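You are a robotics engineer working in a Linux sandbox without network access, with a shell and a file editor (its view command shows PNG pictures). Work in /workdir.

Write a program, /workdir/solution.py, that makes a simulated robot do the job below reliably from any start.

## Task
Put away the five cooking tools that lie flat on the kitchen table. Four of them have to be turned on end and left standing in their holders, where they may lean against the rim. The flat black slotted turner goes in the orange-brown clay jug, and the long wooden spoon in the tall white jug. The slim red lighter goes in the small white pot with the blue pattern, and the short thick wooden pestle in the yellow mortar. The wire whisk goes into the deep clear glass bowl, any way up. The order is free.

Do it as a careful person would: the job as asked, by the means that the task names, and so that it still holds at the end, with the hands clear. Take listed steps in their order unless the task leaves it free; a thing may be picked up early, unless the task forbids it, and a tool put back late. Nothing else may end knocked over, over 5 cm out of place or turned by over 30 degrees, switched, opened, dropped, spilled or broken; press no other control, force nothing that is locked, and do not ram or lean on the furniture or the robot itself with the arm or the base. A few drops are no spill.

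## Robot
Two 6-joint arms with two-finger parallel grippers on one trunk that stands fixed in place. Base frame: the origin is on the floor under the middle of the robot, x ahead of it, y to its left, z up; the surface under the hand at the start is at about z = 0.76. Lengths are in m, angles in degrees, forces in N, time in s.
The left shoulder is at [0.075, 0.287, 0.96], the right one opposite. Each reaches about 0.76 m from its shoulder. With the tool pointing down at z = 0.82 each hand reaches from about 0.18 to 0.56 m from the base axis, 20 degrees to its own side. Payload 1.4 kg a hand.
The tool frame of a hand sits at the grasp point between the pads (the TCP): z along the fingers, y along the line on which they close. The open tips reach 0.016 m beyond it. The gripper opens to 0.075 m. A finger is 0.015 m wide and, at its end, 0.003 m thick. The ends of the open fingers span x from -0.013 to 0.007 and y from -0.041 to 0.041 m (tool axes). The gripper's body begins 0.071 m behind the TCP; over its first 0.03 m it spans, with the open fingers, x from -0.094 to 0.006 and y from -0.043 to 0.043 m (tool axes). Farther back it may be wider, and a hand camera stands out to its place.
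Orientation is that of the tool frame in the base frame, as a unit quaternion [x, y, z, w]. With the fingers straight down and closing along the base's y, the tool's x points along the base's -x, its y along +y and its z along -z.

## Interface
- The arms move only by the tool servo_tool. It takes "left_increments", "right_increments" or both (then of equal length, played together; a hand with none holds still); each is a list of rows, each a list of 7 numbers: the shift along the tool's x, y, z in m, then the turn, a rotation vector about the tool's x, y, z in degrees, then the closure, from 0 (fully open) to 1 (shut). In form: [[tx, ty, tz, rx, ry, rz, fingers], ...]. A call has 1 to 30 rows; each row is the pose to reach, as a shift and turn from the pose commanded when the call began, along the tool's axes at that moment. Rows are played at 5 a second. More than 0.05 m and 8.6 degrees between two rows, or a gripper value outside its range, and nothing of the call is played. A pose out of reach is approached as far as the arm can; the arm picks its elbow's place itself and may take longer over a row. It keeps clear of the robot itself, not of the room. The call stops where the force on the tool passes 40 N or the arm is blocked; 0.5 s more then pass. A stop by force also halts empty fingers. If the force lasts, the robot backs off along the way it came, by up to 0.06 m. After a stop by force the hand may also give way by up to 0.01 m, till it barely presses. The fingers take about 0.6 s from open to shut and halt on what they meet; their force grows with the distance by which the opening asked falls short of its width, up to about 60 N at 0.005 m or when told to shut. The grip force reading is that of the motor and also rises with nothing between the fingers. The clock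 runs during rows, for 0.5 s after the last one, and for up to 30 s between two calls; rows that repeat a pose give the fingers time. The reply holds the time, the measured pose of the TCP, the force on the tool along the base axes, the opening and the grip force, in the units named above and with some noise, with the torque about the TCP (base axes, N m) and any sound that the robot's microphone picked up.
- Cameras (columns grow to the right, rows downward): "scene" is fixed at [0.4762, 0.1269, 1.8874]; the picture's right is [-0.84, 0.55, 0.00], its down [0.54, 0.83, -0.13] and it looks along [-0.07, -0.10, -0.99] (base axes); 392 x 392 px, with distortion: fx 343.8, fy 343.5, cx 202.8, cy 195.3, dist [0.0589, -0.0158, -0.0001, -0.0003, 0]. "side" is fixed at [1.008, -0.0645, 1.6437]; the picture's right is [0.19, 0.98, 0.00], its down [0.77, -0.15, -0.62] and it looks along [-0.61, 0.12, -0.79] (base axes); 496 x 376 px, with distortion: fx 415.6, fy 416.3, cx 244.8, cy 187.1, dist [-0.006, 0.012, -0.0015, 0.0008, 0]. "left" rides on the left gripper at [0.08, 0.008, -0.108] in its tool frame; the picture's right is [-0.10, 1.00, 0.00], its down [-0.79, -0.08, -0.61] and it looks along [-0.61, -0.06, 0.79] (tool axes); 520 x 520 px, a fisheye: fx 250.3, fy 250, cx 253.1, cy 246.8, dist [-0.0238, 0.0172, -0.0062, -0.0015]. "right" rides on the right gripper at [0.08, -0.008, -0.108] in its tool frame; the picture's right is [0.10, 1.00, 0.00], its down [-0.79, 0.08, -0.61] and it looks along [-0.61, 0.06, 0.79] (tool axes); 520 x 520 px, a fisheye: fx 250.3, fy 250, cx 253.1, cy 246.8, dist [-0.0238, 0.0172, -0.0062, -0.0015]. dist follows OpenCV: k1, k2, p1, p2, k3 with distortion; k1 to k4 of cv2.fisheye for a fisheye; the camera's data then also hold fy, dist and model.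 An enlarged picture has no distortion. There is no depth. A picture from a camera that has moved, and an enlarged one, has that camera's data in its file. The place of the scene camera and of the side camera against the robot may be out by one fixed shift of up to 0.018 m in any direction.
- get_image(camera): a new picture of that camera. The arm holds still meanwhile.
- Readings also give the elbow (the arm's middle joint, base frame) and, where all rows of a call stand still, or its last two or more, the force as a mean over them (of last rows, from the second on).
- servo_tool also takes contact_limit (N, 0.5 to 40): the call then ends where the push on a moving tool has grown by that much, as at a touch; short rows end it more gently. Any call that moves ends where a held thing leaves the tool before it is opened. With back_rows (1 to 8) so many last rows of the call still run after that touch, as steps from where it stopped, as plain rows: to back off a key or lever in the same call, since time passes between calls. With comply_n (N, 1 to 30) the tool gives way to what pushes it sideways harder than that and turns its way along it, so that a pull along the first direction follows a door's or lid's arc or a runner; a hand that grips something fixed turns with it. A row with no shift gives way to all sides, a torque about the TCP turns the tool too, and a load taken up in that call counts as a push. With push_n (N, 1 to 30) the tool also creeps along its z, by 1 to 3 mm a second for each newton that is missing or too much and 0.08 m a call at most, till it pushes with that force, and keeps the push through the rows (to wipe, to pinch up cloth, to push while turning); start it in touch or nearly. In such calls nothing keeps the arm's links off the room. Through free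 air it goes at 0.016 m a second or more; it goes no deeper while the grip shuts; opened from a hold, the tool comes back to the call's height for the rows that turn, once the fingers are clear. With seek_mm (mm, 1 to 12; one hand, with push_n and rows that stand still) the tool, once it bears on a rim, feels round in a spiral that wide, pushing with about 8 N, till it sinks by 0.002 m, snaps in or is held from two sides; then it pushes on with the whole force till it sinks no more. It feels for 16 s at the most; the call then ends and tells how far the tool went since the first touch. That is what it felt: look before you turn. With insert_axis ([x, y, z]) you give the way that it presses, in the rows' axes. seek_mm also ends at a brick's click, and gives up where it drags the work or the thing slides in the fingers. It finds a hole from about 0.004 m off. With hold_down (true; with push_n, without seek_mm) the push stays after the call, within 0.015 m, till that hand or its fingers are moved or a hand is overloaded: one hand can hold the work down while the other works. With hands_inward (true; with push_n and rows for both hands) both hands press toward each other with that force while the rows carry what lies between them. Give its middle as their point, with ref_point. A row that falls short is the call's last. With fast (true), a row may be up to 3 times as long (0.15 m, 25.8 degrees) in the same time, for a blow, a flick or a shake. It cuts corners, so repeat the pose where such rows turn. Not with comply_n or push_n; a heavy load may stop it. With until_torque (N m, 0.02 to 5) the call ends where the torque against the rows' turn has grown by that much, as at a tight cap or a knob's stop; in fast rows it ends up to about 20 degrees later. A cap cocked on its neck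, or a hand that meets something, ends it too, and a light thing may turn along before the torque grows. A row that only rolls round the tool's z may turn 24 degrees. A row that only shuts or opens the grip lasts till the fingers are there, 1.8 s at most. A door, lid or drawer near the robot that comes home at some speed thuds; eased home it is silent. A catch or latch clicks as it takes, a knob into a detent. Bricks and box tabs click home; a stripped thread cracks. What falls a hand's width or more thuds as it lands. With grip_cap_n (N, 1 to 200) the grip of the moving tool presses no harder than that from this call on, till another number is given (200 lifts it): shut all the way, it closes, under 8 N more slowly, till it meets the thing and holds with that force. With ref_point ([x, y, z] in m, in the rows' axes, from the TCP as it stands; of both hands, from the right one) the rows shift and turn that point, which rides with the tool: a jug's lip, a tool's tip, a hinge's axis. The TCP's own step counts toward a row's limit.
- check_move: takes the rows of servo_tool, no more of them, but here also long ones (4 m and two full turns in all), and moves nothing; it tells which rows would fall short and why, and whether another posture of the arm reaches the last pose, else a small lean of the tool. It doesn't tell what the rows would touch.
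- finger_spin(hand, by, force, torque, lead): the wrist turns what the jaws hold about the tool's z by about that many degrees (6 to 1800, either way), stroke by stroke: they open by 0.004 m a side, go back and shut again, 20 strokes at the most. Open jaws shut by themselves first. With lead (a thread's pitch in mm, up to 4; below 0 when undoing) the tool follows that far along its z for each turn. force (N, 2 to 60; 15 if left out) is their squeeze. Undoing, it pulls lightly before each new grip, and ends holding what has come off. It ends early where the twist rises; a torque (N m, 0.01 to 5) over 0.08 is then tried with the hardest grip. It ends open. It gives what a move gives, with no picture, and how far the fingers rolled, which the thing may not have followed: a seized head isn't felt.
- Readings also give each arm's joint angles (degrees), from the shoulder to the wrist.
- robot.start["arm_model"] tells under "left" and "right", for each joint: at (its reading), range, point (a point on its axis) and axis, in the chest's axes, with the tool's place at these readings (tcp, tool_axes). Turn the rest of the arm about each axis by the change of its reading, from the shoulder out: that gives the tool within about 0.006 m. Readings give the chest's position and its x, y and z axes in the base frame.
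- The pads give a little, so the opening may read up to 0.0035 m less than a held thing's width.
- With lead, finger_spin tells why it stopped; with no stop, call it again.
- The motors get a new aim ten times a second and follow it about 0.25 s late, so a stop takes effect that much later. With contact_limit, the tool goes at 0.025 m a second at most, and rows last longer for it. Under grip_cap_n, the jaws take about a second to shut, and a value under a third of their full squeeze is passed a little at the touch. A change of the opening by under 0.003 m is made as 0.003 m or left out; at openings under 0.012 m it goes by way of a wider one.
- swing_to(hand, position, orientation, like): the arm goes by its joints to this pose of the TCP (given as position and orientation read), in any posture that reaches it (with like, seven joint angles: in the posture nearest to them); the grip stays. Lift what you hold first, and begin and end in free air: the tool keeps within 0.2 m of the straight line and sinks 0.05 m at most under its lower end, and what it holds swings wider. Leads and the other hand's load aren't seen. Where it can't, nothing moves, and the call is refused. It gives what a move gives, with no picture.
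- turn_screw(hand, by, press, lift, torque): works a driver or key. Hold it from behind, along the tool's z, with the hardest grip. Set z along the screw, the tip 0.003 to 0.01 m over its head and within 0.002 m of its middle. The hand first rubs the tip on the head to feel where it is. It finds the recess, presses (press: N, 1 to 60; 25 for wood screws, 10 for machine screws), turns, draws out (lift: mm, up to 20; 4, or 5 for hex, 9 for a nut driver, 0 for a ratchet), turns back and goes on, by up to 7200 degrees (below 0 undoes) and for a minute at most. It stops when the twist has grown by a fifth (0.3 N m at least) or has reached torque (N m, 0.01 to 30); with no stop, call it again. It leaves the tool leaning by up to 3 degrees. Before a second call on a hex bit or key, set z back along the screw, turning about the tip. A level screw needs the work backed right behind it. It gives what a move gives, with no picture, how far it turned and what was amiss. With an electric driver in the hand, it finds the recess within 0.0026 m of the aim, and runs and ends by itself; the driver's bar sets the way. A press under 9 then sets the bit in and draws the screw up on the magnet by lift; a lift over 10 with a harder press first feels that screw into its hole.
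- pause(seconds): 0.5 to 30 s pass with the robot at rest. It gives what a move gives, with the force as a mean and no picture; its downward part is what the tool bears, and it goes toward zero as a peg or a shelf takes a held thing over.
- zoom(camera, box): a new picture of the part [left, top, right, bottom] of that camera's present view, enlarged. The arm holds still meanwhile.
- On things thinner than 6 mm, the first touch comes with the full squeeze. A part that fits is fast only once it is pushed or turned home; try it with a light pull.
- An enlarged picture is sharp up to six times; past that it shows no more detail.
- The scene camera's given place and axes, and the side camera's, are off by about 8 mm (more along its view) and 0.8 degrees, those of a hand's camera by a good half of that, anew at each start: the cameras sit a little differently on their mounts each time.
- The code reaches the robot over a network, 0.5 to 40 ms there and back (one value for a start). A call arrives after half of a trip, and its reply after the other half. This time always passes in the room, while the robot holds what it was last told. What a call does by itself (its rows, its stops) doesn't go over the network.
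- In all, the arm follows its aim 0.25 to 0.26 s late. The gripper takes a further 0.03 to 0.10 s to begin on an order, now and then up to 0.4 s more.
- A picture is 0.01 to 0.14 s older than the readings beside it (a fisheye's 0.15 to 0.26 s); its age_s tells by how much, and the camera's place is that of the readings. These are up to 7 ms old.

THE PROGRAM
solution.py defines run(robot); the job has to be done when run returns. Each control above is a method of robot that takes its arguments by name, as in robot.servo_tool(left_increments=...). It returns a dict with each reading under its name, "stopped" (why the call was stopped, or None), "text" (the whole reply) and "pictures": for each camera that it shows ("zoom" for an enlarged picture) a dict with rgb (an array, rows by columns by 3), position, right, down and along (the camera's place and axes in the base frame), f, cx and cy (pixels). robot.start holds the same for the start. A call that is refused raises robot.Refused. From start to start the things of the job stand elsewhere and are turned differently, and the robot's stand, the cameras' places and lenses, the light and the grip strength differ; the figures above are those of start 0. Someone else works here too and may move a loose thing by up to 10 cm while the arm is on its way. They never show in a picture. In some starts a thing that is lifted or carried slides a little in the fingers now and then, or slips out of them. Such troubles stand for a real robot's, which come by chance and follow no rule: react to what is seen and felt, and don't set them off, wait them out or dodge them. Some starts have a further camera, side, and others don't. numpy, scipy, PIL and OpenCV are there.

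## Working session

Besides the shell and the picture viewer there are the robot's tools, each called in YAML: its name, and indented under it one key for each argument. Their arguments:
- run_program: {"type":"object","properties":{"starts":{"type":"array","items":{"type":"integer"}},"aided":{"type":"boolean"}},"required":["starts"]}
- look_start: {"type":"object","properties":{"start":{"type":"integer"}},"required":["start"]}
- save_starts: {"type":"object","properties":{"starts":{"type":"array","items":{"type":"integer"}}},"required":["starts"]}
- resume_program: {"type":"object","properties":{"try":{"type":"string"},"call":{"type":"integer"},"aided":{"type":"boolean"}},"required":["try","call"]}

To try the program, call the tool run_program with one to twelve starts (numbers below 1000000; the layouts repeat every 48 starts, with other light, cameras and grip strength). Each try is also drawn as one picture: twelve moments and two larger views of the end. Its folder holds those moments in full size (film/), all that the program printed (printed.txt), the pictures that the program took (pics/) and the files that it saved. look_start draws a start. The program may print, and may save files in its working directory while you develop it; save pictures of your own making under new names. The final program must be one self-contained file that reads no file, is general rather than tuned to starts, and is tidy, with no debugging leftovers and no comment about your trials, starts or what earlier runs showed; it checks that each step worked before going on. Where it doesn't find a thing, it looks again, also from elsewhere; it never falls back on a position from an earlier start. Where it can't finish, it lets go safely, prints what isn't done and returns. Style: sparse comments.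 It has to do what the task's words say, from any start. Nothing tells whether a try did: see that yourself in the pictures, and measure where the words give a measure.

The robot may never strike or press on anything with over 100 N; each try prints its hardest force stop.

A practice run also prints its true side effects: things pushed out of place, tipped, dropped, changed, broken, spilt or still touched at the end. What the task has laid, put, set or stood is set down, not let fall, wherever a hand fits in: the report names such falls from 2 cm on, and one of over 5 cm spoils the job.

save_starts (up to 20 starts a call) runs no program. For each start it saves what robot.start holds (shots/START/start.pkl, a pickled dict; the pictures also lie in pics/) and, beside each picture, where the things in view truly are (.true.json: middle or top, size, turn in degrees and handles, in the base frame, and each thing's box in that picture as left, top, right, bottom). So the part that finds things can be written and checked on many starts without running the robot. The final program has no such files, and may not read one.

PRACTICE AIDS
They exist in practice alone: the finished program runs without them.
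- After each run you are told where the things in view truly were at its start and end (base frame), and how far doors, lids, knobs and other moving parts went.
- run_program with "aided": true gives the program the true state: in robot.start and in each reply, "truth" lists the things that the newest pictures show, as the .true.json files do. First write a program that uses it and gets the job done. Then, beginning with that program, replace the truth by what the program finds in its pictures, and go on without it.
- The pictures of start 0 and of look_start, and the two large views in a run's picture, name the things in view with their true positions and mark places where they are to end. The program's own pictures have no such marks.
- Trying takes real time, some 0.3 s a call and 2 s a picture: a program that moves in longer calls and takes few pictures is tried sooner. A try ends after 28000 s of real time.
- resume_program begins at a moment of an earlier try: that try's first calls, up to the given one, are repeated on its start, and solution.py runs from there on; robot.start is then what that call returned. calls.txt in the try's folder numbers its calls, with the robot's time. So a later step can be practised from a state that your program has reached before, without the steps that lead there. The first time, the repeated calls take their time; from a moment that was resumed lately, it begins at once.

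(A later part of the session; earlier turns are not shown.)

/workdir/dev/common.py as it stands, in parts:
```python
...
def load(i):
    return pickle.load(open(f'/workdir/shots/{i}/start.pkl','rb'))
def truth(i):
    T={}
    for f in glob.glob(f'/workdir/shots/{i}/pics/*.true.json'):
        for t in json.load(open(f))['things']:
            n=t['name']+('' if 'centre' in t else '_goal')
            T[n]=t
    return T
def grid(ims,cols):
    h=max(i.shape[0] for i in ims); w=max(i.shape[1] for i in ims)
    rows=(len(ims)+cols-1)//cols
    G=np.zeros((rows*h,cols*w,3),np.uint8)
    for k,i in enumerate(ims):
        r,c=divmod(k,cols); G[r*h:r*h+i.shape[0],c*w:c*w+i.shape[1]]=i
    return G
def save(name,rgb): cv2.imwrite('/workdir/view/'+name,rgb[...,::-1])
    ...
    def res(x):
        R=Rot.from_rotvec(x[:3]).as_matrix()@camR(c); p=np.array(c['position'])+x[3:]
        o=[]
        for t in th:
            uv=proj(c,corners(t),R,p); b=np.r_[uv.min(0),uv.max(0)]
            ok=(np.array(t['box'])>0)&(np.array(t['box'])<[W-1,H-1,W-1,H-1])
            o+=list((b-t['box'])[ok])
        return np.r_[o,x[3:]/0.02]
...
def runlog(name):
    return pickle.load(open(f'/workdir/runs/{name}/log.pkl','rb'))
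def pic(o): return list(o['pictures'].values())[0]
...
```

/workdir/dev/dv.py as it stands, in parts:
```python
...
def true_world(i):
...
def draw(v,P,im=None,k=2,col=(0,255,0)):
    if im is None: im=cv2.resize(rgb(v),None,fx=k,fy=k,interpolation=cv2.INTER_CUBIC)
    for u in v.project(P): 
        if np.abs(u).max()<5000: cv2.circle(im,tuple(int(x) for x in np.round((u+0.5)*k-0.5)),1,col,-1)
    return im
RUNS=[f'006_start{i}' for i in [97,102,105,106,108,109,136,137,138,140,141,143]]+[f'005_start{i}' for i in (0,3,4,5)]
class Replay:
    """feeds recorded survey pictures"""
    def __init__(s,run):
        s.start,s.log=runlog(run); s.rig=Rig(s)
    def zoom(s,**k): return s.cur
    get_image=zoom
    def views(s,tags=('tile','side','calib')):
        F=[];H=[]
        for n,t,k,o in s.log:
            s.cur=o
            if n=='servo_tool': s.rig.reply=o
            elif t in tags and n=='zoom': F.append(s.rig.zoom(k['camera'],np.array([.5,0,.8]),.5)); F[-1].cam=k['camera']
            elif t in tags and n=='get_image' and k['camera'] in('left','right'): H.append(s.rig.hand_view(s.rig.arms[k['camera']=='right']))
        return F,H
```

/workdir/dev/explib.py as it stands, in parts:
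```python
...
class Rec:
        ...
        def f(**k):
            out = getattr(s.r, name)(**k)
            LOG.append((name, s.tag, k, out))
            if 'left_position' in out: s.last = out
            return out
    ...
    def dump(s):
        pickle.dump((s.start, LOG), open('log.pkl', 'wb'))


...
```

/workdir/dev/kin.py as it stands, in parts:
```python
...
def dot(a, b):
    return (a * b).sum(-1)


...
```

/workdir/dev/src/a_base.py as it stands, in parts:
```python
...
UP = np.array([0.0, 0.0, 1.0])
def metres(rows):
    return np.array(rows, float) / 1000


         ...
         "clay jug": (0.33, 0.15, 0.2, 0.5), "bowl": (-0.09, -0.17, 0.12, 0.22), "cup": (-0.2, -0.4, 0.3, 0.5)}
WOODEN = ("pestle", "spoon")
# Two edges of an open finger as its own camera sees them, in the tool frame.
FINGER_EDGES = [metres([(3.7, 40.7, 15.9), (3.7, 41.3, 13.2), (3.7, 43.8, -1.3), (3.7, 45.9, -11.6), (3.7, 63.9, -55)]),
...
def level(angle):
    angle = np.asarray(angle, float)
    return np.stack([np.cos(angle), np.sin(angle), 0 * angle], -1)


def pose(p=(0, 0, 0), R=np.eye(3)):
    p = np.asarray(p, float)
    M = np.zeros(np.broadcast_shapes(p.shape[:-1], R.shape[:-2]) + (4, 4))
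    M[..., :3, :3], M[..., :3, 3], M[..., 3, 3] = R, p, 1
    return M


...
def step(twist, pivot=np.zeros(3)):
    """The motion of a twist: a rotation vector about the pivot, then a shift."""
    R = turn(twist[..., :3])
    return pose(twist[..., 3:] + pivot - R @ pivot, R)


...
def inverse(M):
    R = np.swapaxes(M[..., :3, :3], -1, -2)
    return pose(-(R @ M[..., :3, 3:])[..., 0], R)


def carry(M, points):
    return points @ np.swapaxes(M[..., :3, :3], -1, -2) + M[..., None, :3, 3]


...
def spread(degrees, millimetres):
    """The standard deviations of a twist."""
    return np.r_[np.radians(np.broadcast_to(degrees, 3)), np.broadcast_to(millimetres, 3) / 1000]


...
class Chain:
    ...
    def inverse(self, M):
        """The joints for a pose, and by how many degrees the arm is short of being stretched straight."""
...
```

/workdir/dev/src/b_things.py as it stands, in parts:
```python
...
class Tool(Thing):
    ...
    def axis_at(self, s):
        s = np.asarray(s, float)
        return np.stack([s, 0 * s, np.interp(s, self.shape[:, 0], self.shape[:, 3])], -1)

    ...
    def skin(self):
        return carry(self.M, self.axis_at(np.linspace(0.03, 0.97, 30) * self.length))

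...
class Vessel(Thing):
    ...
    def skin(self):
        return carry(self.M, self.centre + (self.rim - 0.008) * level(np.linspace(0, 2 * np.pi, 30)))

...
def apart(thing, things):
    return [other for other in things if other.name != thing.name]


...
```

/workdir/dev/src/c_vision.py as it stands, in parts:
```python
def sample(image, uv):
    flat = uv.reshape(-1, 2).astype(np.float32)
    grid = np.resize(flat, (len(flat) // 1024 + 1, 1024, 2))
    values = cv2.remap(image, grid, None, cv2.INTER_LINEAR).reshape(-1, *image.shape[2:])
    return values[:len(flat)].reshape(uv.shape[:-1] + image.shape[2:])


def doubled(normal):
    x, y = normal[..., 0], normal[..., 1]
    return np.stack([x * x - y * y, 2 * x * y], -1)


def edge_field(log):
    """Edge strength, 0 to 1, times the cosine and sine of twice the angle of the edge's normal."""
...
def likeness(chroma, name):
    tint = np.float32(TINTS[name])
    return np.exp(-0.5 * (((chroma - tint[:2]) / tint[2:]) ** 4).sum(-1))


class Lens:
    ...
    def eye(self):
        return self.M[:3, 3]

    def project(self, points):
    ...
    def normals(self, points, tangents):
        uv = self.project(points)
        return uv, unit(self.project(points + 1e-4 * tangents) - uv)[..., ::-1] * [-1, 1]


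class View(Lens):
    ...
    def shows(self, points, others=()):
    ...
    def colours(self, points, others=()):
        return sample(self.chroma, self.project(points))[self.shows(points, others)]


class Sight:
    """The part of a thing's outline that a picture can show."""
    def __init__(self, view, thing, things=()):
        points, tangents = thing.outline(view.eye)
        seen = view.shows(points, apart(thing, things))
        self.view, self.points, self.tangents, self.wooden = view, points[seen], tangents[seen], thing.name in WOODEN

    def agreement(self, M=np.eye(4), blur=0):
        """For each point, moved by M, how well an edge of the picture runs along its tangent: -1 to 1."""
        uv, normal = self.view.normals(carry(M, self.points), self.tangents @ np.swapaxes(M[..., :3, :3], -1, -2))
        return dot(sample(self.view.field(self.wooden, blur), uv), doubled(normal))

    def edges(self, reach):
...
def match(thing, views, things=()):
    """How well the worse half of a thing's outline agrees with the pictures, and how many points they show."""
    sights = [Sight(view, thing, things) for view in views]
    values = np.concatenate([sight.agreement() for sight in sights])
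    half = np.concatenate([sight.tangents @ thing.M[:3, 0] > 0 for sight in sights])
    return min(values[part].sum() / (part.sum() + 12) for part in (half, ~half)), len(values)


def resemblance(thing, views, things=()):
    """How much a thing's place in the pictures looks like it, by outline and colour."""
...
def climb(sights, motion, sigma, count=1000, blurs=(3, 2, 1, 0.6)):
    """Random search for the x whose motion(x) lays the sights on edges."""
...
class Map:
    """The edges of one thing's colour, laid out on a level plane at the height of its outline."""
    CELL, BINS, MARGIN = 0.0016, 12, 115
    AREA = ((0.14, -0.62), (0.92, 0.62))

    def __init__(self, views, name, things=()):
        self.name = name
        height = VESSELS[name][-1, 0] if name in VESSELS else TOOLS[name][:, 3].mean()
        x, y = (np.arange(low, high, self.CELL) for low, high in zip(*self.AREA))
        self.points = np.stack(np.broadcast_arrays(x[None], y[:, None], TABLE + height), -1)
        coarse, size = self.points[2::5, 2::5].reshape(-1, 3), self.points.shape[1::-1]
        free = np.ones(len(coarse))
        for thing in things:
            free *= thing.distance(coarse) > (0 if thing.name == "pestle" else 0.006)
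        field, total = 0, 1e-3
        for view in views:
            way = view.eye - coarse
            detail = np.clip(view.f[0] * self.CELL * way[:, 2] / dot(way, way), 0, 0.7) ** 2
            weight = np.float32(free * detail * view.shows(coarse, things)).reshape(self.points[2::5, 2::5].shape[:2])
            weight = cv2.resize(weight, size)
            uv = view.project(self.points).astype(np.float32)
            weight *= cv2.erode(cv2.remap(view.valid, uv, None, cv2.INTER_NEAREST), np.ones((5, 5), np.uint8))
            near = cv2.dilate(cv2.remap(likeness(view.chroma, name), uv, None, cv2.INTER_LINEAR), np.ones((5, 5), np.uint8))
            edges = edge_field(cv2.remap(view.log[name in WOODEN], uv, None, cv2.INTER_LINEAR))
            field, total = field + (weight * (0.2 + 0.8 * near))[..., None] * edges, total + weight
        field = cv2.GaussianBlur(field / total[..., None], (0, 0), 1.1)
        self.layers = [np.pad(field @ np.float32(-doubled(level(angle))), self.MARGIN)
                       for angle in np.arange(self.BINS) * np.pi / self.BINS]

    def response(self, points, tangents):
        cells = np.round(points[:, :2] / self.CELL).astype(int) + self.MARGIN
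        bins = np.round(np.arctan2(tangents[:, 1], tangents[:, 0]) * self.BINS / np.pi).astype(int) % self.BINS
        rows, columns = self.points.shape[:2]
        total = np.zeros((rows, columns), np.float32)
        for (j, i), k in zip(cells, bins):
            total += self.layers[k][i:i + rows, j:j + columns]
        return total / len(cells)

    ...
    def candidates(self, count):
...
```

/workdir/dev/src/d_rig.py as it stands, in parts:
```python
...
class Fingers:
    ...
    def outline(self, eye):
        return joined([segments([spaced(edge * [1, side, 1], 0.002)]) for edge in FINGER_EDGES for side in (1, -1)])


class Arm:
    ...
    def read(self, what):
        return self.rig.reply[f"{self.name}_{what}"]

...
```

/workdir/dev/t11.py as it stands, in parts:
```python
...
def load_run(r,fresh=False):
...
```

View /workdir/view/a.png

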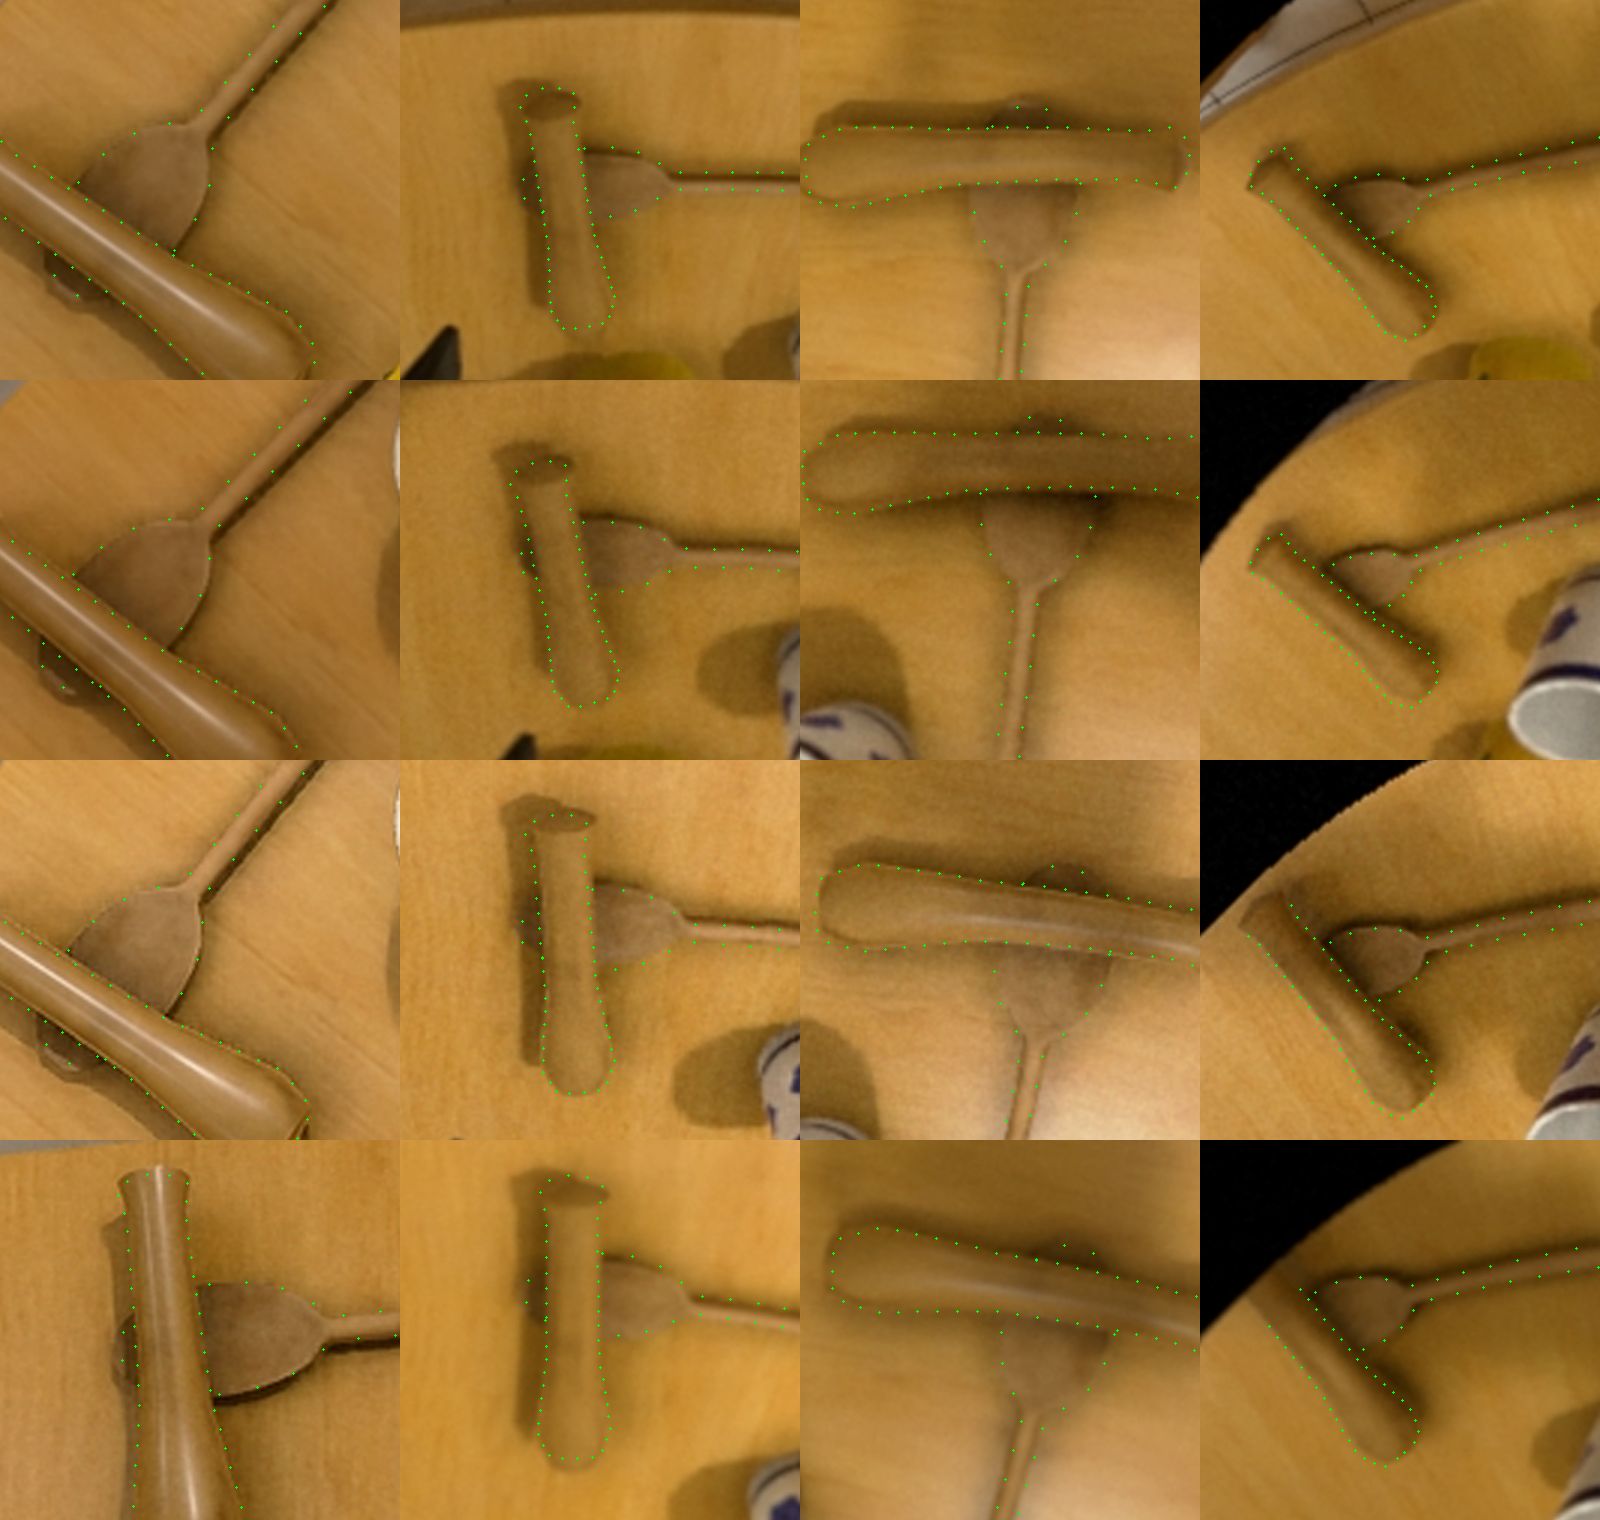

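```bash
cd /workdir/dev; cat > t19.py <<'E'
from t11 import *
import gc
D={}
for r in RUNS[:12]:
    rig=F=H=store=None; gc.collect()
    rig,F,H,things,U,store=load_run(r); W=true_world(int(r.split('start')[1]))
    for n in WOODEN:
        t=W[n]
        if n=='pestle' and t.M[2,3]>0.762: t.M=t.M@step(np.array([0,-0.05,0,0,0,0]),t.centre)
        for v in F+H:
            P,T=t.outline(v.eye); ok=v.shows(P,apart(t,things)); P,T=P[ok],T[ok]
            if len(P)<20: continue
            uv,nn=v.normals(P,T); s=carry(inverse(t.M),P)[:,0]; c=v.project(carry(t.M,t.axis_at(np.clip(s,.02,t.length-.02))))
            sg=np.sign(dot(nn,uv-c)); 
            D.setdefault('sign',[]).append(sg.mean()); nn=nn*sg[:,None]
            st=np.arange(-16,16.1,1); line=uv[:,None]+st[:,None]*nn[:,None]; al=nn[:,None,::-1]*[1,-1]
            prof=sum(sample(v.soft[False],line+k*al) for k in(-1.5,0,1.5))/3
            good=(sample(v.valid,line)>.99).all(1)
            scale=v.f[0]/np.linalg.norm(P-v.eye,axis=1)/1000
            D.setdefault(n,[]).append((r,v in H,prof[good],scale[good],s[good]))
pickle.dump(D,open('/tmp/prof.pkl','wb'))
A=np.array([[1/3,1/3,1/3],[1,-1,0],[0,1,-1]]).T
print(np.mean(D['sign']))
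for n in WOODEN:
    for hand in (False,True):
        X=np.concatenate([p[(sc>0.55)&(s<.2)] for r,h,p,sc,s in D[n] if h==hand])@A; X=X-X[:,-5:].mean(1,keepdims=True)
        sh=X[:,17:20,0].mean(1)<np.median(X[:,17:20,0].mean(1))
        for k,m in(('shadow',sh),('lit',~sh)):
            print(n,hand,k,m.sum())
            for c in range(3): print('    ',(np.median(X[m,8:25,c],0)*100).round().astype(int))
E
python3 t19.py
```

```text
1.0
pestle False shadow 1793
     [-10 -13 -17 -23 -29 -34 -36 -40 -47 -50 -48 -44 -39 -35 -29 -24 -18]
     [-1  0  1  2  3  4  4  4  4  4  3  2  2  2  1  1  1]
     [-2  1  5 10 15 18 18 17 16 15 13 10  9  7  6  6  5]
pestle False lit 1794
     [ -6  -6  -8  -9 -10 -12 -14 -14 -13 -14 -13 -12 -10  -8  -7  -5  -4]
     [-1 -1 -1  0  0  1  1  1  1  1  1  1  1  0  0  0  0]
     [-4 -4 -2  1  4  7  9  8  6  5  4  3  2  2  2  1  1]
pestle True shadow 2170
     [ -8  -9 -11 -14 -19 -23 -26 -30 -34 -40 -42 -40 -35 -30 -24 -20 -15]
     [-1 -1  0  0  1  2  2  2  3  3  2  2  2  2  1  1  1]
     [-4 -3 -1  1  3  6  8  8 10 11 11 10  8  7  6  5  4]
pestle True lit 2170
     [ -8  -8  -9 -10 -11 -12 -13 -12 -11 -11 -11 -10  -9  -8  -6  -5  -4]
     [-1 -1 -1 -1  0  0  0  0  0  0  0  0  0  0  0  0  0]
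     [-5 -5 -4 -4 -3 -1  0  0  1  2  2  2  2  2  1  1  1]
spoon False shadow 1174
     [-13  -9  -7  -6  -8 -13 -24 -41 -62 -75 -69 -42 -26 -18 -14 -10  -8]
     [2 1 1 0 1 1 3 4 6 7 5 3 1 0 0 0 0]
     [ 1 -4 -7 -8 -7 -5  1  9 18 22 20 13  8  5  4  3  2]
spoon False lit 1174
     [-43 -30 -22 -16 -12 -11 -12 -15 -17 -16 -13 -11  -9  -7  -5  -4  -3]
     [5 4 3 2 1 1 1 2 1 0 0 0 0 0 0 0 0]
     [ 9  4 -1 -5 -7 -8 -6 -3  0  1  1  2  1  1  0  0  0]
spoon True shadow 2339
     [-16 -15 -13 -11 -11 -14 -21 -31 -38 -36 -32 -27 -21 -17 -13 -10  -8]
     [1 0 0 0 0 1 2 3 3 3 2 1 0 0 0 0 0]
     [ -1  -5  -9 -12 -13 -11  -8  -1   6   8   8   7   6   5   4   3   3]
spoon True lit 2340
     [-32 -33 -25 -17 -11 -10 -11 -13 -14 -13 -11 -10  -8  -6  -5  -4  -2]
     [3 3 3 2 1 1 0 1 0 0 0 0 0 0 0 0 0]
     [  7   4  -2  -8 -12 -12 -11  -7  -3  -1   0   0   1   0   0   0   0]
```

```bash
cd /workdir/dev; cat > t20.py <<'E'
import pickle,numpy as np
np.set_printoptions(precision=1,suppress=True,linewidth=200)
D=pickle.load(open('/tmp/prof.pkl','rb'))
A=np.array([[1/3,1/3,1/3],[1,-1,0],[0,1,-1]]).T
def at(X,sc,mm):
    t=np.clip(16+sc[:,None]*mm,0,31.999); i=t.astype(int); f=(t-i)[...,None]; r=np.arange(len(X))[:,None]
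    return X[r,i]*(1-f)+X[r,i+1]*f
for n in('pestle','spoon'):
    X=np.concatenate([p for r,h,p,sc,s in D[n]])@A; sc=np.concatenate([sc for r,h,p,sc,s in D[n]]); hand=np.concatenate([0*sc+h for r,h,p,sc,s in D[n]])>0
    m=(sc>0.45)&(sc<1.0); X,sc,hand=X[m],sc[m],hand[m]
    shifts=np.arange(-10,10.1,1)
    for taps in (np.arange(-8,8.1,2),np.array([-6,-3,0,3,6.]),np.array([-4,0,4.]),np.array([-5,0.5,6.]),np.array([-3,1.])):
        Fe=np.stack([at(X,sc,taps+d) for d in shifts],1); Fe=(Fe-Fe.mean(2,keepdims=True)).reshape(len(X),len(shifts),-1)
        tgt=np.exp(-(shifts/1.5)**2); tgt/=tgt.sum()
        from scipy.optimize import minimize
        def loss(w):
            u=np.tanh(Fe@w); z=2*u; z=z-np.log(np.exp(z).sum(1,keepdims=True)); g=(np.exp(z)-tgt)*2*(1-u*u)
            return -(z@tgt).mean()+1e-4*w@w, np.einsum('ns,nsk->k',g,Fe)/len(X)+2e-4*w
        r=minimize(loss,np.zeros(Fe.shape[2]),jac=True,method='L-BFGS-B'); u=np.tanh(Fe@r.x)
        print(n,taps,'gain %.3f'%(np.log(21)-r.fun),r.x.reshape(-1,3).T.round(1).tolist()); print('    ',(u[hand].mean(0)*100).astype(int),(u[~hand].mean(0)*100).astype(int))
E
python3 t20.py
```

```text
pestle [-8. -6. -4. -2.  0.  2.  4.  6.  8.] gain 0.317 [[-0.6, -0.1, -0.0, 2.6, 1.0, -3.0, -1.9, -0.6, 2.7], [-3.1, 0.7, 5.3, 6.0, 2.4, -2.5, -5.1, -3.3, -0.3], [-4.4, 1.4, 2.9, 1.1, -1.0, -1.0, -1.3, -0.0, 2.3]]
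     [-17 -14  -9  -5   0   4  11  19  26  32  34  33  28  21  14  10   7   6   4   1   0] [-20 -19 -19 -17 -13  -4   9  25  40  50  54  49  38  24  11   1  -4  -8 -10 -12 -11]
pestle [-6. -3.  0.  3.  6.] gain 0.266 [[-0.5, 2.7, 0.6, -5.2, 2.4], [0.9, 8.6, 2.7, -6.5, -5.6], [-3.3, 5.6, -1.7, -2.4, 1.8]]
     [-14 -11  -7  -5  -2   0   4  11  18  23  24  22  18  14  10   6   1  -2  -5  -7  -9] [-23 -22 -20 -19 -17 -11   0  16  33  42  42  36  28  18   9   0  -7 -12 -13 -12 -11]
pestle [-4.  0.  4.] gain 0.191 [[2.8, -1.0, -1.9], [8.6, 2.8, -11.3], [1.8, -0.5, -1.3]]
     [ -8  -9  -8  -6  -3   0   4   7   9  11  11  11   9   6   1  -4  -9 -14 -17 -19 -20] [-22 -24 -24 -21 -14  -6   2  11  18  24  28  28  25  18   9   0  -9 -16 -20 -21 -21]
pestle [-5.   0.5  6. ] gain 0.178 [[2.7, -2.0, -0.7], [7.5, 2.0, -9.5], [1.4, -0.6, -0.8]]
     [-13 -11  -8  -4   0   3   6   8  10  12  13  14  13  10   7   1  -4  -9 -14 -17 -18] [-29 -27 -22 -15  -8   0   7  14  20  25  29  30  29  24  17   8  -1 -10 -16 -19 -20]
pestle [-3.  1.] gain 0.173 [[4.0, -4.0], [7.8, -7.8], [3.7, -3.7]]
     [ -1  -1  -1  -1  -1   0   1   3   6   9  10   9   7   4   0  -5 -11 -15 -18 -19 -20] [ -7  -9 -11 -13 -13 -11  -5   2  11  20  26  27  24  17   6  -3 -12 -18 -20 -21 -21]
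spoon [-8. -6. -4. -2.  0.  2.  4.  6.  8.] gain 0.624 [[-1.4, 4.0, 1.2, -1.7, -2.9, -1.9, 0.7, 1.3, 0.6], [1.5, 5.0, 7.6, 5.9, -0.9, -6.8, -7.4, -4.0, -0.8], [2.0, -1.4, -2.4, -3.5, -1.9, 2.3, 3.2, 2.4, -0.7]]
     [-37 -41 -41 -35 -22   0  23  45  60  69  72  66  54  40  22   5  -9 -17 -21 -23 -22] [-39 -52 -59 -58 -50 -28   4  39  63  75  79  76  69  54  30   4 -19 -31 -35 -33 -27]
spoon [-6. -3.  0.  3.  6.] gain 0.591 [[2.1, 1.4, -5.4, -0.7, 2.6], [7.6, 10.0, -0.8, -10.5, -6.3], [0.8, -5.7, -2.6, 4.2, 3.4]]
     [-34 -37 -36 -29 -16   3  25  45  59  67  69  63  54  41  28  12  -1 -11 -18 -22 -23] [-35 -47 -52 -51 -44 -26   0  32  57  71  75  71  63  49  29   8 -10 -25 -33 -35 -33]
spoon [-4.  0.  4.] gain 0.562 [[3.8, -6.1, 2.3], [14.6, -1.2, -13.4], [-3.0, -4.1, 7.1]]
     [-31 -33 -32 -27 -16   0  19  38  52  61  63  59  49  36  21   7  -5 -15 -20 -22 -23] [-31 -40 -43 -41 -33 -19   0  25  47  62  69  67  59  46  23   0 -19 -31 -36 -35 -32]
spoon [-5.   0.5  6. ] gain 0.549 [[3.1, -6.0, 2.9], [13.4, -3.7, -9.7], [-3.0, -3.7, 6.7]]
     [-27 -29 -29 -23 -11   6  27  45  57  65  67  64  56  45  33  18   5  -6 -14 -19 -21] [-28 -41 -48 -47 -40 -22   2  29  53  67  71  69  64  55  38  14  -8 -25 -33 -36 -33]
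spoon [-3.  1.] gain 0.454 [[2.3, -2.3], [16.3, -16.3], [-5.5, 5.5]]
     [-34 -36 -33 -26 -15  -1  13  26  37  43  44  40  33  21  10   0  -9 -15 -18 -19 -19] [-41 -42 -38 -30 -18  -5   9  24  38  48  52  49  40  19  -1 -16 -27 -31 -30 -27 -23]
```

```bash
cd /workdir/dev; cat > t21.py <<'E'
from dv import *
ims=[]
for r in ['006_start108','006_start137','006_start97','006_start143']:
    st,LOG=runlog(r); Z=[pic(o)['rgb'] for n,t,k,o in LOG if n=='zoom']; Hh=[pic(o)['rgb'] for n,t,k,o in LOG if n=='get_image' and t=='calib']
    for im in (Z[0],Hh[7][:392,64:456],Hh[8][:392,64:456],Hh[9][:392,:392]):
        L=cv2.GaussianBlur(np.log(im.astype(np.float32)+25),(0,0),1.2); h=2*(L[...,0]-L[...,1])-0.8*(L[...,1]-L[...,2])
        h=h-np.median(h[(np.abs(L[...,1]-L[...,2]-.55)<.25)])
        ims.append(np.repeat(np.clip(128+h*500,0,255)[...,None],3,2).astype(np.uint8))
save('a.png',grid(ims,4))
E
python3 t21.py
```

```text
(no output)
```

View /workdir/view/a.png

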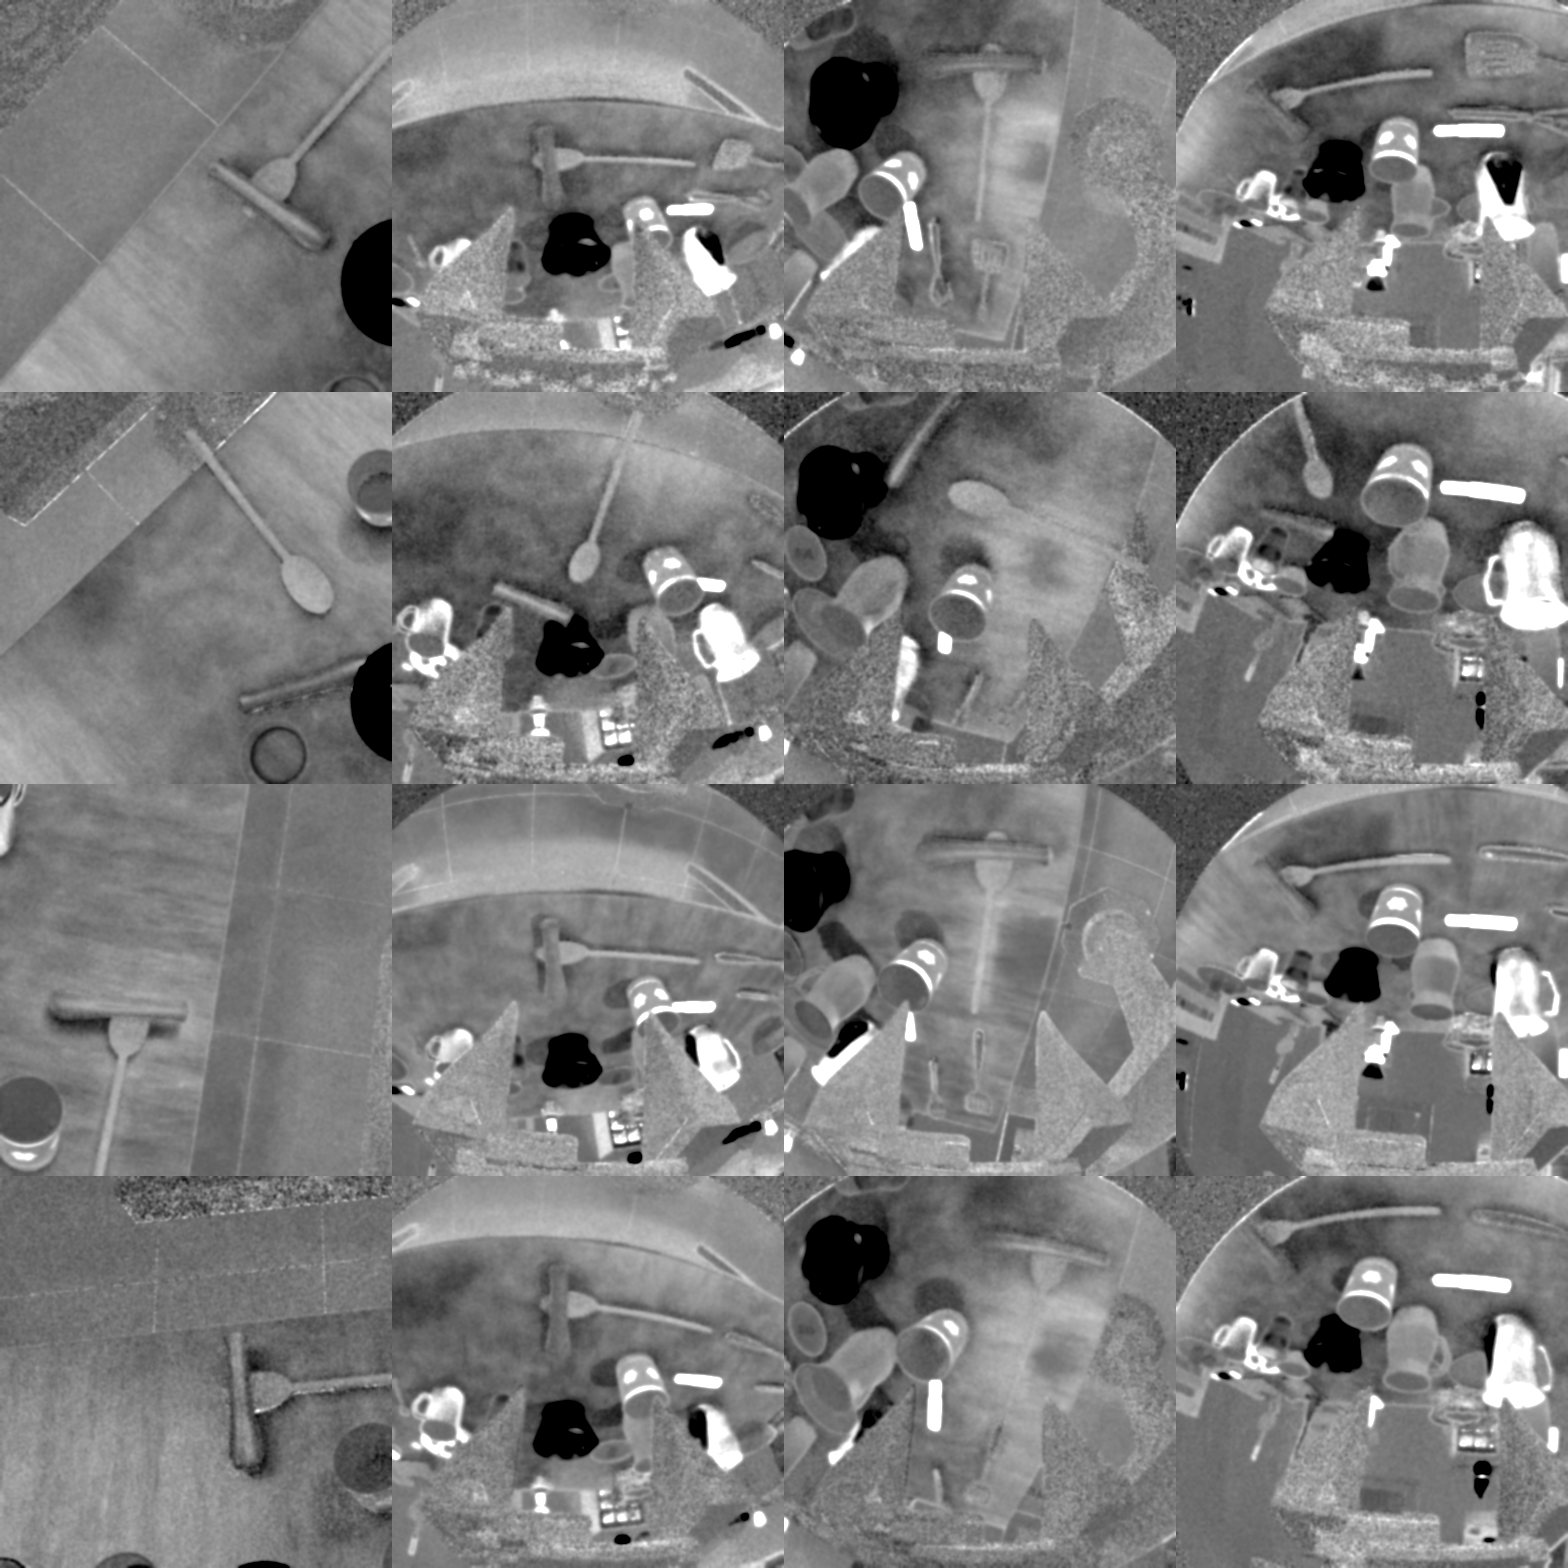

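```bash
cd /workdir/dev; python3 - <<'E'
a=open('src/a_base.py').read()
a=a.replace('''WOODEN = ("pestle", "spoon")
''','''# Wood hardly differs from the table. Its edge is told from a shadow's by the colours across it: these are the
# weights of log red, green and blue at TAPS outside the edge.
TAPS = metres([-6, -3, 0, 3, 6])
WOODEN = {"pestle": np.float32([(0.7, -4.4, 3.1), (9.5, -2.1, -4.7), (2.9, -4.2, 1.9), (-8.2, 2.4, 0.7), (-4.9, 8.3, -1)]),
          "spoon": np.float32([(8.3, -6.1, -0.1), (10.5, -15.2, 6.2), (-2.6, -3.6, 0.8), (-10.7, 14.5, -4.4), (-5.5, 10.4, -2.5)])}
''')
open('src/a_base.py','w').write(a)
c=open('src/c_vision.py').read()
c=c.replace("self.view, self.points, self.tangents, self.wooden = view, points[seen], tangents[seen], thing.name in WOODEN",
"""self.view, self.points, self.tangents = view, points[seen], tangents[seen]
        self.weights = WOODEN.get(thing.name); self.wooden = MATT and thing.name in WOODEN""")
c=c.replace('''        return dot(sample(self.view.field(self.wooden, blur), uv), doubled(normal))
''','''        value = dot(sample(self.view.field(self.wooden, blur), uv), doubled(normal))
        if self.weights is None:
            return value
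        across = normal * self.view.f[0] / np.linalg.norm(self.points - self.view.eye, axis=1)[:, None]
        signal = sum(sample(self.view.soft[False], uv + tap * across) @ w for tap, w in zip(TAPS, self.weights))
        return MIX * value + (1 - MIX) * np.tanh(signal)
''')
i=c.index('        field, total = 0, 1e-3\n        for view in views:'); j=c.index('    def response(')
c=c[:i]+'''        ways = np.float32(level(np.arange(self.BINS) * 2 * np.pi / self.BINS)[:, :2])
        field, taps, total = 0, 0, 1e-3
        for view in views:
            way = view.eye - coarse
            detail = np.clip(view.f[0] * self.CELL * way[:, 2] / dot(way, way), 0, 0.7) ** 2
            weight = np.float32(free * detail * view.shows(coarse, things)).reshape(self.points[2::5, 2::5].shape[:2])
            uv = view.project(self.points).astype(np.float32)
            weight = cv2.resize(weight, size) * cv2.erode(cv2.remap(view.valid, uv, None, cv2.INTER_NEAREST), np.ones((11, 11)))
            near = cv2.dilate(cv2.remap(likeness(view.chroma, name), uv, None, cv2.INTER_LINEAR), np.ones((5, 5)))
            log = cv2.remap(view.log[False], uv, None, cv2.INTER_LINEAR)
            edges = edge_field(cv2.remap(view.log[MATT and name in WOODEN], uv, None, cv2.INTER_LINEAR))
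            field, total = field + (weight * (0.2 + 0.8 * near))[..., None] * edges, total + weight
            taps = taps + weight[..., None] * log
        field, log = (cv2.GaussianBlur(image / total[..., None], (0, 0), 1.1) for image in (field, taps))
        self.layers = []
        for way in ways:
            layer = field @ doubled(way)
            if name in WOODEN:
                signal = sum(cv2.warpAffine(log @ w, np.c_[np.eye(2), -way * tap / self.CELL], size)
                             for tap, w in zip(TAPS, WOODEN[name]))
                layer = MIX * layer + (1 - MIX) * np.tanh(signal) * cv2.erode(np.float32(total > 0.05), np.ones((11, 11)))
            self.layers.append(np.pad(layer, self.MARGIN))

'''+c[j:]
c=c.replace("CELL, BINS, MARGIN = 0.0016, 12, 115","CELL, BINS, MARGIN = 0.0016, 24, 115")
c=c.replace("bins = np.round(np.arctan2(tangents[:, 1], tangents[:, 0]) * self.BINS / np.pi).astype(int) % self.BINS","bins = np.round(np.arctan2(-tangents[:, 0], tangents[:, 1]) * self.BINS / (2 * np.pi)).astype(int) % self.BINS")
c="\nMATT,MIX=True,0.5\n"+c
open('src/c_vision.py','w').write(c)
E
python3 - <<'E'
import sys; sys.path.insert(0,'/workdir/dev')
from dv import *
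P,T=Tool('spoon',pose()).outline(10*UP); print(P[20],T[20]); print({k:v.sum(0) for k,v in WOODEN.items()})
E
cat > t17.py <<'E'
from t11 import *
import dv,gc
def settle(c,V,T):
    S=[Sight(v,c,T) for v in V]; M=c.M
    sig=spread((0,1.5*(c.name=='pestle'),1.5),(6,3,2*(c.name=='pestle')))
    c.M=M@step(climb(S,lambda x:M@step(x,c.centre)@inverse(M),sig,100,(1.5,1,0)),c.centre)
for r in RUNS[:12][int(sys.argv[1])::2]:
    rig=F=H=store=None; gc.collect()
    rig,F,H,things,U,store=load_run(r); W=true_world(int(r.split('start')[1])); S=[v for v in F if v.cam=='scene']
    o=r[9:]; t0=time.time()
    for dv.MATT,dv.MIX in ((True,0.5),(False,0.4),(False,0)):
        o+=' | '
        for n in ('pestle','spoon'):
            T=[t for t in things if t.name!=n and t.name!='spoon']
            C=Map(S,n,T).candidates(5); res=[]
            for c in C:
                settle(c,S+H,T)
                e=(c.middle-W[n].middle)@W[n].M[:3,:3]
                res.append((resemblance(c,S+H,T),np.linalg.norm(e)<0.02 and dot(c.M[:3,0],W[n].M[:3,0])>0.98,e))
            good=[x for x in res if x[1]]; b=max(good,key=lambda x:x[0]) if good else (0,0,np.zeros(3))
            o+=f' {n[:3]} {b[0]:.2f}/{max([s for s,k,e in res if not k]+[0]):.2f} {(b[2]*1000).round().astype(int)}'
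    print(o,round(time.time()-t0),flush=True)
E
export OMP_NUM_THREADS=1 OPENBLAS_NUM_THREADS=1; (timeout 560 python3 t17.py 0 > /tmp/o0 2>&1 & timeout 560 python3 t17.py 1 > /tmp/o1 2>&1; wait); cat /tmp/o0 /tmp/o1 | cut -c1-260
```

```text
[ 0.1  -0.01  0.01] [ 1.    0.01 -0.  ]
{'pestle': array([0., 0., 0.], dtype=float32), 'spoon': array([-0.,  0.,  0.], dtype=float32)}
97 |  pes 0.00/0.20 [0 0 0] spo 0.50/0.33 [-1  0  0] |  pes 0.00/0.19 [0 0 0] spo 0.54/0.34 [ 1 -1  0] |  pes 0.00/0.28 [0 0 0] spo 0.69/0.45 [-1 -1  0] 20
105 |  pes 0.27/0.15 [-1  0 -2] spo 0.43/0.32 [0 0 0] |  pes 0.00/0.19 [0 0 0] spo 0.46/0.32 [1 1 0] |  pes 0.00/0.23 [0 0 0] spo 0.48/0.35 [1 1 0] 19
108 |  pes 0.27/0.19 [-1  0  0] spo 0.49/0.32 [2 2 0] |  pes 0.23/0.20 [-3  1 -1] spo 0.50/0.32 [2 2 0] |  pes 0.16/0.24 [-4  0 -2] spo 0.65/0.44 [2 2 0] 18
136 |  pes 0.30/0.15 [ 0 -1  0] spo 0.51/0.33 [0 1 0] |  pes 0.25/0.18 [-3 -1 -2] spo 0.54/0.41 [0 0 0] |  pes 0.00/0.24 [0 0 0] spo 0.68/0.46 [1 0 0] 19
138 |  pes 0.34/0.16 [ 0 -1  0] spo 0.50/0.35 [0 0 0] |  pes 0.31/0.18 [-2 -1 -1] spo 0.55/0.38 [ 0 -1  0] |  pes 0.00/0.23 [0 0 0] spo 0.68/0.51 [ 1 -1  0] 18
141 |  pes 0.32/0.14 [ 1  0 -3] spo 0.51/0.35 [-1 -1  0] |  pes 0.30/0.19 [ 1  0 -4] spo 0.57/0.44 [-1 -1  0] |  pes 0.20/0.23 [-1  1 -3] spo 0.70/0.54 [ 0 -1  0] 19
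102 |  pes 0.37/0.19 [ 0  0 -3] spo 0.44/0.32 [ 0 -1  0] |  pes 0.37/0.25 [ 2 -1 -3] spo 0.52/0.36 [0 0 0] |  pes 0.35/0.27 [ 0 -1 -3] spo 0.62/0.40 [1 1 0] 19
106 |  pes 0.00/0.19 [0 0 0] spo 0.41/0.27 [0 1 0] |  pes 0.00/0.22 [0 0 0] spo 0.47/0.33 [1 1 0] |  pes 0.00/0.29 [0 0 0] spo 0.59/0.40 [1 1 0] 19
109 |  pes 0.35/0.15 [-1 -1 -1] spo 0.00/0.10 [0 0 0] |  pes 0.00/0.15 [0 0 0] spo 0.57/0.10 [0 0 0] |  pes 0.00/0.27 [0 0 0] spo 0.70/0.06 [-1  0  0] 17
137 |  pes 0.00/0.34 [0 0 0] spo 0.46/0.32 [1 1 0] |  pes 0.00/0.36 [0 0 0] spo 0.50/0.36 [1 0 0] |  pes 0.00/0.23 [0 0 0] spo 0.52/0.32 [0 1 0] 18
140 |  pes 0.29/0.29 [ 0  0 -1] spo 0.48/0.34 [0 0 0] |  pes 0.26/0.26 [ 0 -1  0] spo 0.53/0.36 [1 0 0] |  pes 0.16/0.31 [-1  0 -1] spo 0.63/0.47 [1 1 0] 17
143 |  pes 0.00/0.12 [0 0 0] spo 0.48/0.38 [0 1 0] |  pes 0.24/0.16 [ 0  1 -2] spo 0.56/0.35 [1 1 0] |  pes 0.11/0.23 [-1  1 -1] spo 0.68/0.51 [1 1 0] 18
```

```bash
cd /workdir/dev; sed -i 's|detail = np.clip(view.f\[0\] \* self.CELL \* way\[:, 2\] / dot(way, way), 0, 0.7) \*\* 2|detail = np.clip(view.f[0] * self.CELL * way[:, 2] / dot(way, way), 0, 0.7) ** 2 * np.clip(4 * unit(way)[:, 2] - 2.4, 0, 1)|' src/c_vision.py
cat > t17.py <<'E'
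from t11 import *
import dv,gc
def settle(c,V,T):
    S=[Sight(v,c,T) for v in V]; M=c.M
    sig=spread((0,1.5*(c.name=='pestle'),1.5),(6,3,2*(c.name=='pestle')))
    c.M=M@step(climb(S,lambda x:M@step(x,c.centre)@inverse(M),sig,100,(1.5,1,0)),c.centre)
for r in RUNS[:12][int(sys.argv[1])::2]:
    rig=F=H=store=None; gc.collect()
    rig,F,H,things,U,store=load_run(r); W=true_world(int(r.split('start')[1])); S=[v for v in F if v.cam=='scene']
    o=r[9:]; t0=time.time(); n='pestle'
    for dv.MATT,dv.MIX,V in ((True,0.5,S),(True,0.5,S+H),(False,0.5,S+H),(True,0.8,S+H)):
            o+=' | '
            T=[t for t in things if t.name!=n and t.name!='spoon']
            C=Map(V,n,T).candidates(12); res=[]
            for k,c in enumerate(C):
                settle(c,S+H,T)
                e=(c.middle-W[n].middle)@W[n].M[:3,:3]
                res.append((resemblance(c,S+H,T),np.linalg.norm(e)<0.02 and dot(c.M[:3,0],W[n].M[:3,0])>0.98,e,k,c))
            good=[x for x in res if x[1]]; b=max(good,key=lambda x:x[0]) if good else (0,0,np.zeros(3),-1)
            f=max([x for x in res if not x[1]],key=lambda x:x[0])
            o+=f' #{b[3]} {b[0]:.2f} {(b[2]*1000).round().astype(int)} / {f[0]:.2f} {(f[2][:2]*1000).round().astype(int)}'
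    print(o,round(time.time()-t0),flush=True)
E
export OMP_NUM_THREADS=1 OPENBLAS_NUM_THREADS=1; (timeout 560 python3 t17.py 0 > /tmp/o0 2>&1 & timeout 560 python3 t17.py 1 > /tmp/o1 2>&1; wait); cat /tmp/o0 /tmp/o1 | cut -c1-260
```

```text
97 |  #-1 0.00 [0 0 0] / 0.20 [-156 -370] |  #7 0.28 [-1 -1 -1] / 0.19 [-153 -287] |  #5 0.29 [-1 -1 -1] / 0.20 [-156 -330] |  #4 0.36 [-1 -1 -1] / 0.21 [0 1] 26
105 |  #4 0.27 [-1  0 -2] / 0.16 [47  0] |  #4 0.27 [-1  0 -2] / 0.18 [-215   46] |  #4 0.23 [ 2  0 -2] / 0.17 [-221   48] |  #1 0.36 [ 0  1 -2] / 0.27 [10  1] 28
108 |  #1 0.27 [-1  0  0] / 0.19 [-158 -290] |  #5 0.27 [-3  0  0] / 0.19 [-155 -288] |  #5 0.25 [-2  1 -1] / 0.19 [-158 -292] |  #2 0.29 [-2  1 -1] / 0.24 [0 0] 28
136 |  #3 0.30 [ 0 -1  0] / 0.19 [31 -2] |  #4 0.30 [ 0 -1  0] / 0.20 [-155 -288] |  #4 0.27 [-3 -1 -3] / 0.19 [-154 -289] |  #1 0.29 [-5 -1 -2] / 0.24 [-1  0] 27
138 |  #2 0.34 [ 0 -1  0] / 0.16 [-170 -359] |  #4 0.34 [ 0 -1  0] / 0.18 [-157 -297] |  #4 0.35 [-2  0 -3] / 0.19 [-154 -289] |  #0 0.35 [ 1 -1 -2] / 0.27 [1 0] 26
141 |  #2 0.32 [ 1  0 -3] / 0.19 [-487 -233] |  #4 0.32 [ 1  0 -3] / 0.19 [-487 -233] |  #4 0.33 [ 0  0 -4] / 0.23 [-452 -236] |  #0 0.34 [ 3 -1 -1] / 0.28 [0 0] 28
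102 |  #0 0.37 [ 0  0 -3] / 0.19 [  87 -594] |  #0 0.37 [ 0  0 -3] / 0.29 [  92 -605] |  #1 0.36 [ 2 -1 -3] / 0.27 [  92 -605] |  #0 0.36 [ 0  0 -3] / 0.27 [  83 -563] 26
106 |  #5 0.25 [-1  1 -2] / 0.20 [-466 -235] |  #7 0.29 [-1  0  0] / 0.20 [-158 -331] |  #8 0.24 [-3  0 -2] / 0.27 [-471 -234] |  #1 0.35 [-2 -1  0] / 0.28 [-1  1] 26
109 |  #4 0.35 [-1 -1 -1] / 0.15 [-155 -287] |  #4 0.35 [ 1 -1 -2] / 0.18 [-157 -297] |  #4 0.37 [ 0 -1 -2] / 0.18 [-157 -292] |  #0 0.34 [ 0  0 -4] / 0.25 [0 0] 27
137 |  #-1 0.00 [0 0 0] / 0.34 [437 562] |  #-1 0.00 [0 0 0] / 0.36 [433 561] |  #-1 0.00 [0 0 0] / 0.34 [437 561] |  #-1 0.00 [0 0 0] / 0.35 [417 553] 25
140 |  #0 0.29 [ 0  0 -1] / 0.29 [-494 -232] |  #7 0.29 [ 0 -1 -2] / 0.29 [-494 -232] |  #-1 0.00 [0 0 0] / 0.26 [-473 -233] |  #2 0.33 [-1 -1 -3] / 0.36 [  42 -509] 24
143 |  #5 0.31 [-1  1 -3] / 0.15 [16  1] |  #9 0.31 [-3  0 -1] / 0.17 [-155 -283] |  #6 0.29 [-3  0 -1] / 0.17 [-158 -290] |  #1 0.33 [-1  1 -3] / 0.25 [  -5 -186] 28
```

```bash
cd /workdir/dev; cat > t18.py <<'E'
from t11 import *
import dv
dv.MIX=0.7
ims=[]
rig,F,H,things,U,store=load_run('006_start137'); W=true_world(137); t=W['pestle']; print(t.M, truth(41)['pestle'])
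for v in [F[0],F[3],F[6],H[6],H[7],H[8],H[10],H[11]]:
    s=Sight(v,t,things); P=s.points
    if len(P)<5: continue
    print(len(P),match(t,[v],things),likeness(v.colours(t.skin(),apart(t,things)),'pestle').mean())
    c=np.median(v.project(P),0)*3; x,y=np.clip(c-[200,190],0,[3*v.size[0]-400,3*v.size[1]-380]).astype(int)
    ims.append(draw(v,P[::3],k=3)[y:y+380,x:x+400])
save('a.png',grid(ims,4))
E
python3 t18.py
```

```text
[[ 0.48 -0.87  0.    0.51]
 [ 0.87  0.48  0.   -0.4 ]
 [ 0.    0.    1.    0.76]
 [ 0.    0.    0.    1.  ]] {'name': 'pestle', 'centre': [0.552, -0.323, 0.776], 'size': [0.038, 0.038, 0.17], 'yaw': 151.0, 'tilt': 92, 'foot_top_z': [0.747, 0.804], 'box': [54, 250, 110, 286]}
126 (np.float64(0.2052792840357572), 126) 0.8479753
126 (np.float64(0.20095804168280723), 126) 0.9083766
109 (np.float64(0.10937100659417792), 109) 0.94393677
91 (np.float64(0.1272481266768059), 91) 0.9149827
124 (np.float64(0.1407851342813311), 124) 0.8651169
115 (np.float64(0.21759129459272597), 115) 0.5765968
10 (np.float64(0.11516336707532003), 10) 0.22345805
45 (np.float64(0.15433632201078204), 45) 0.7402299
```

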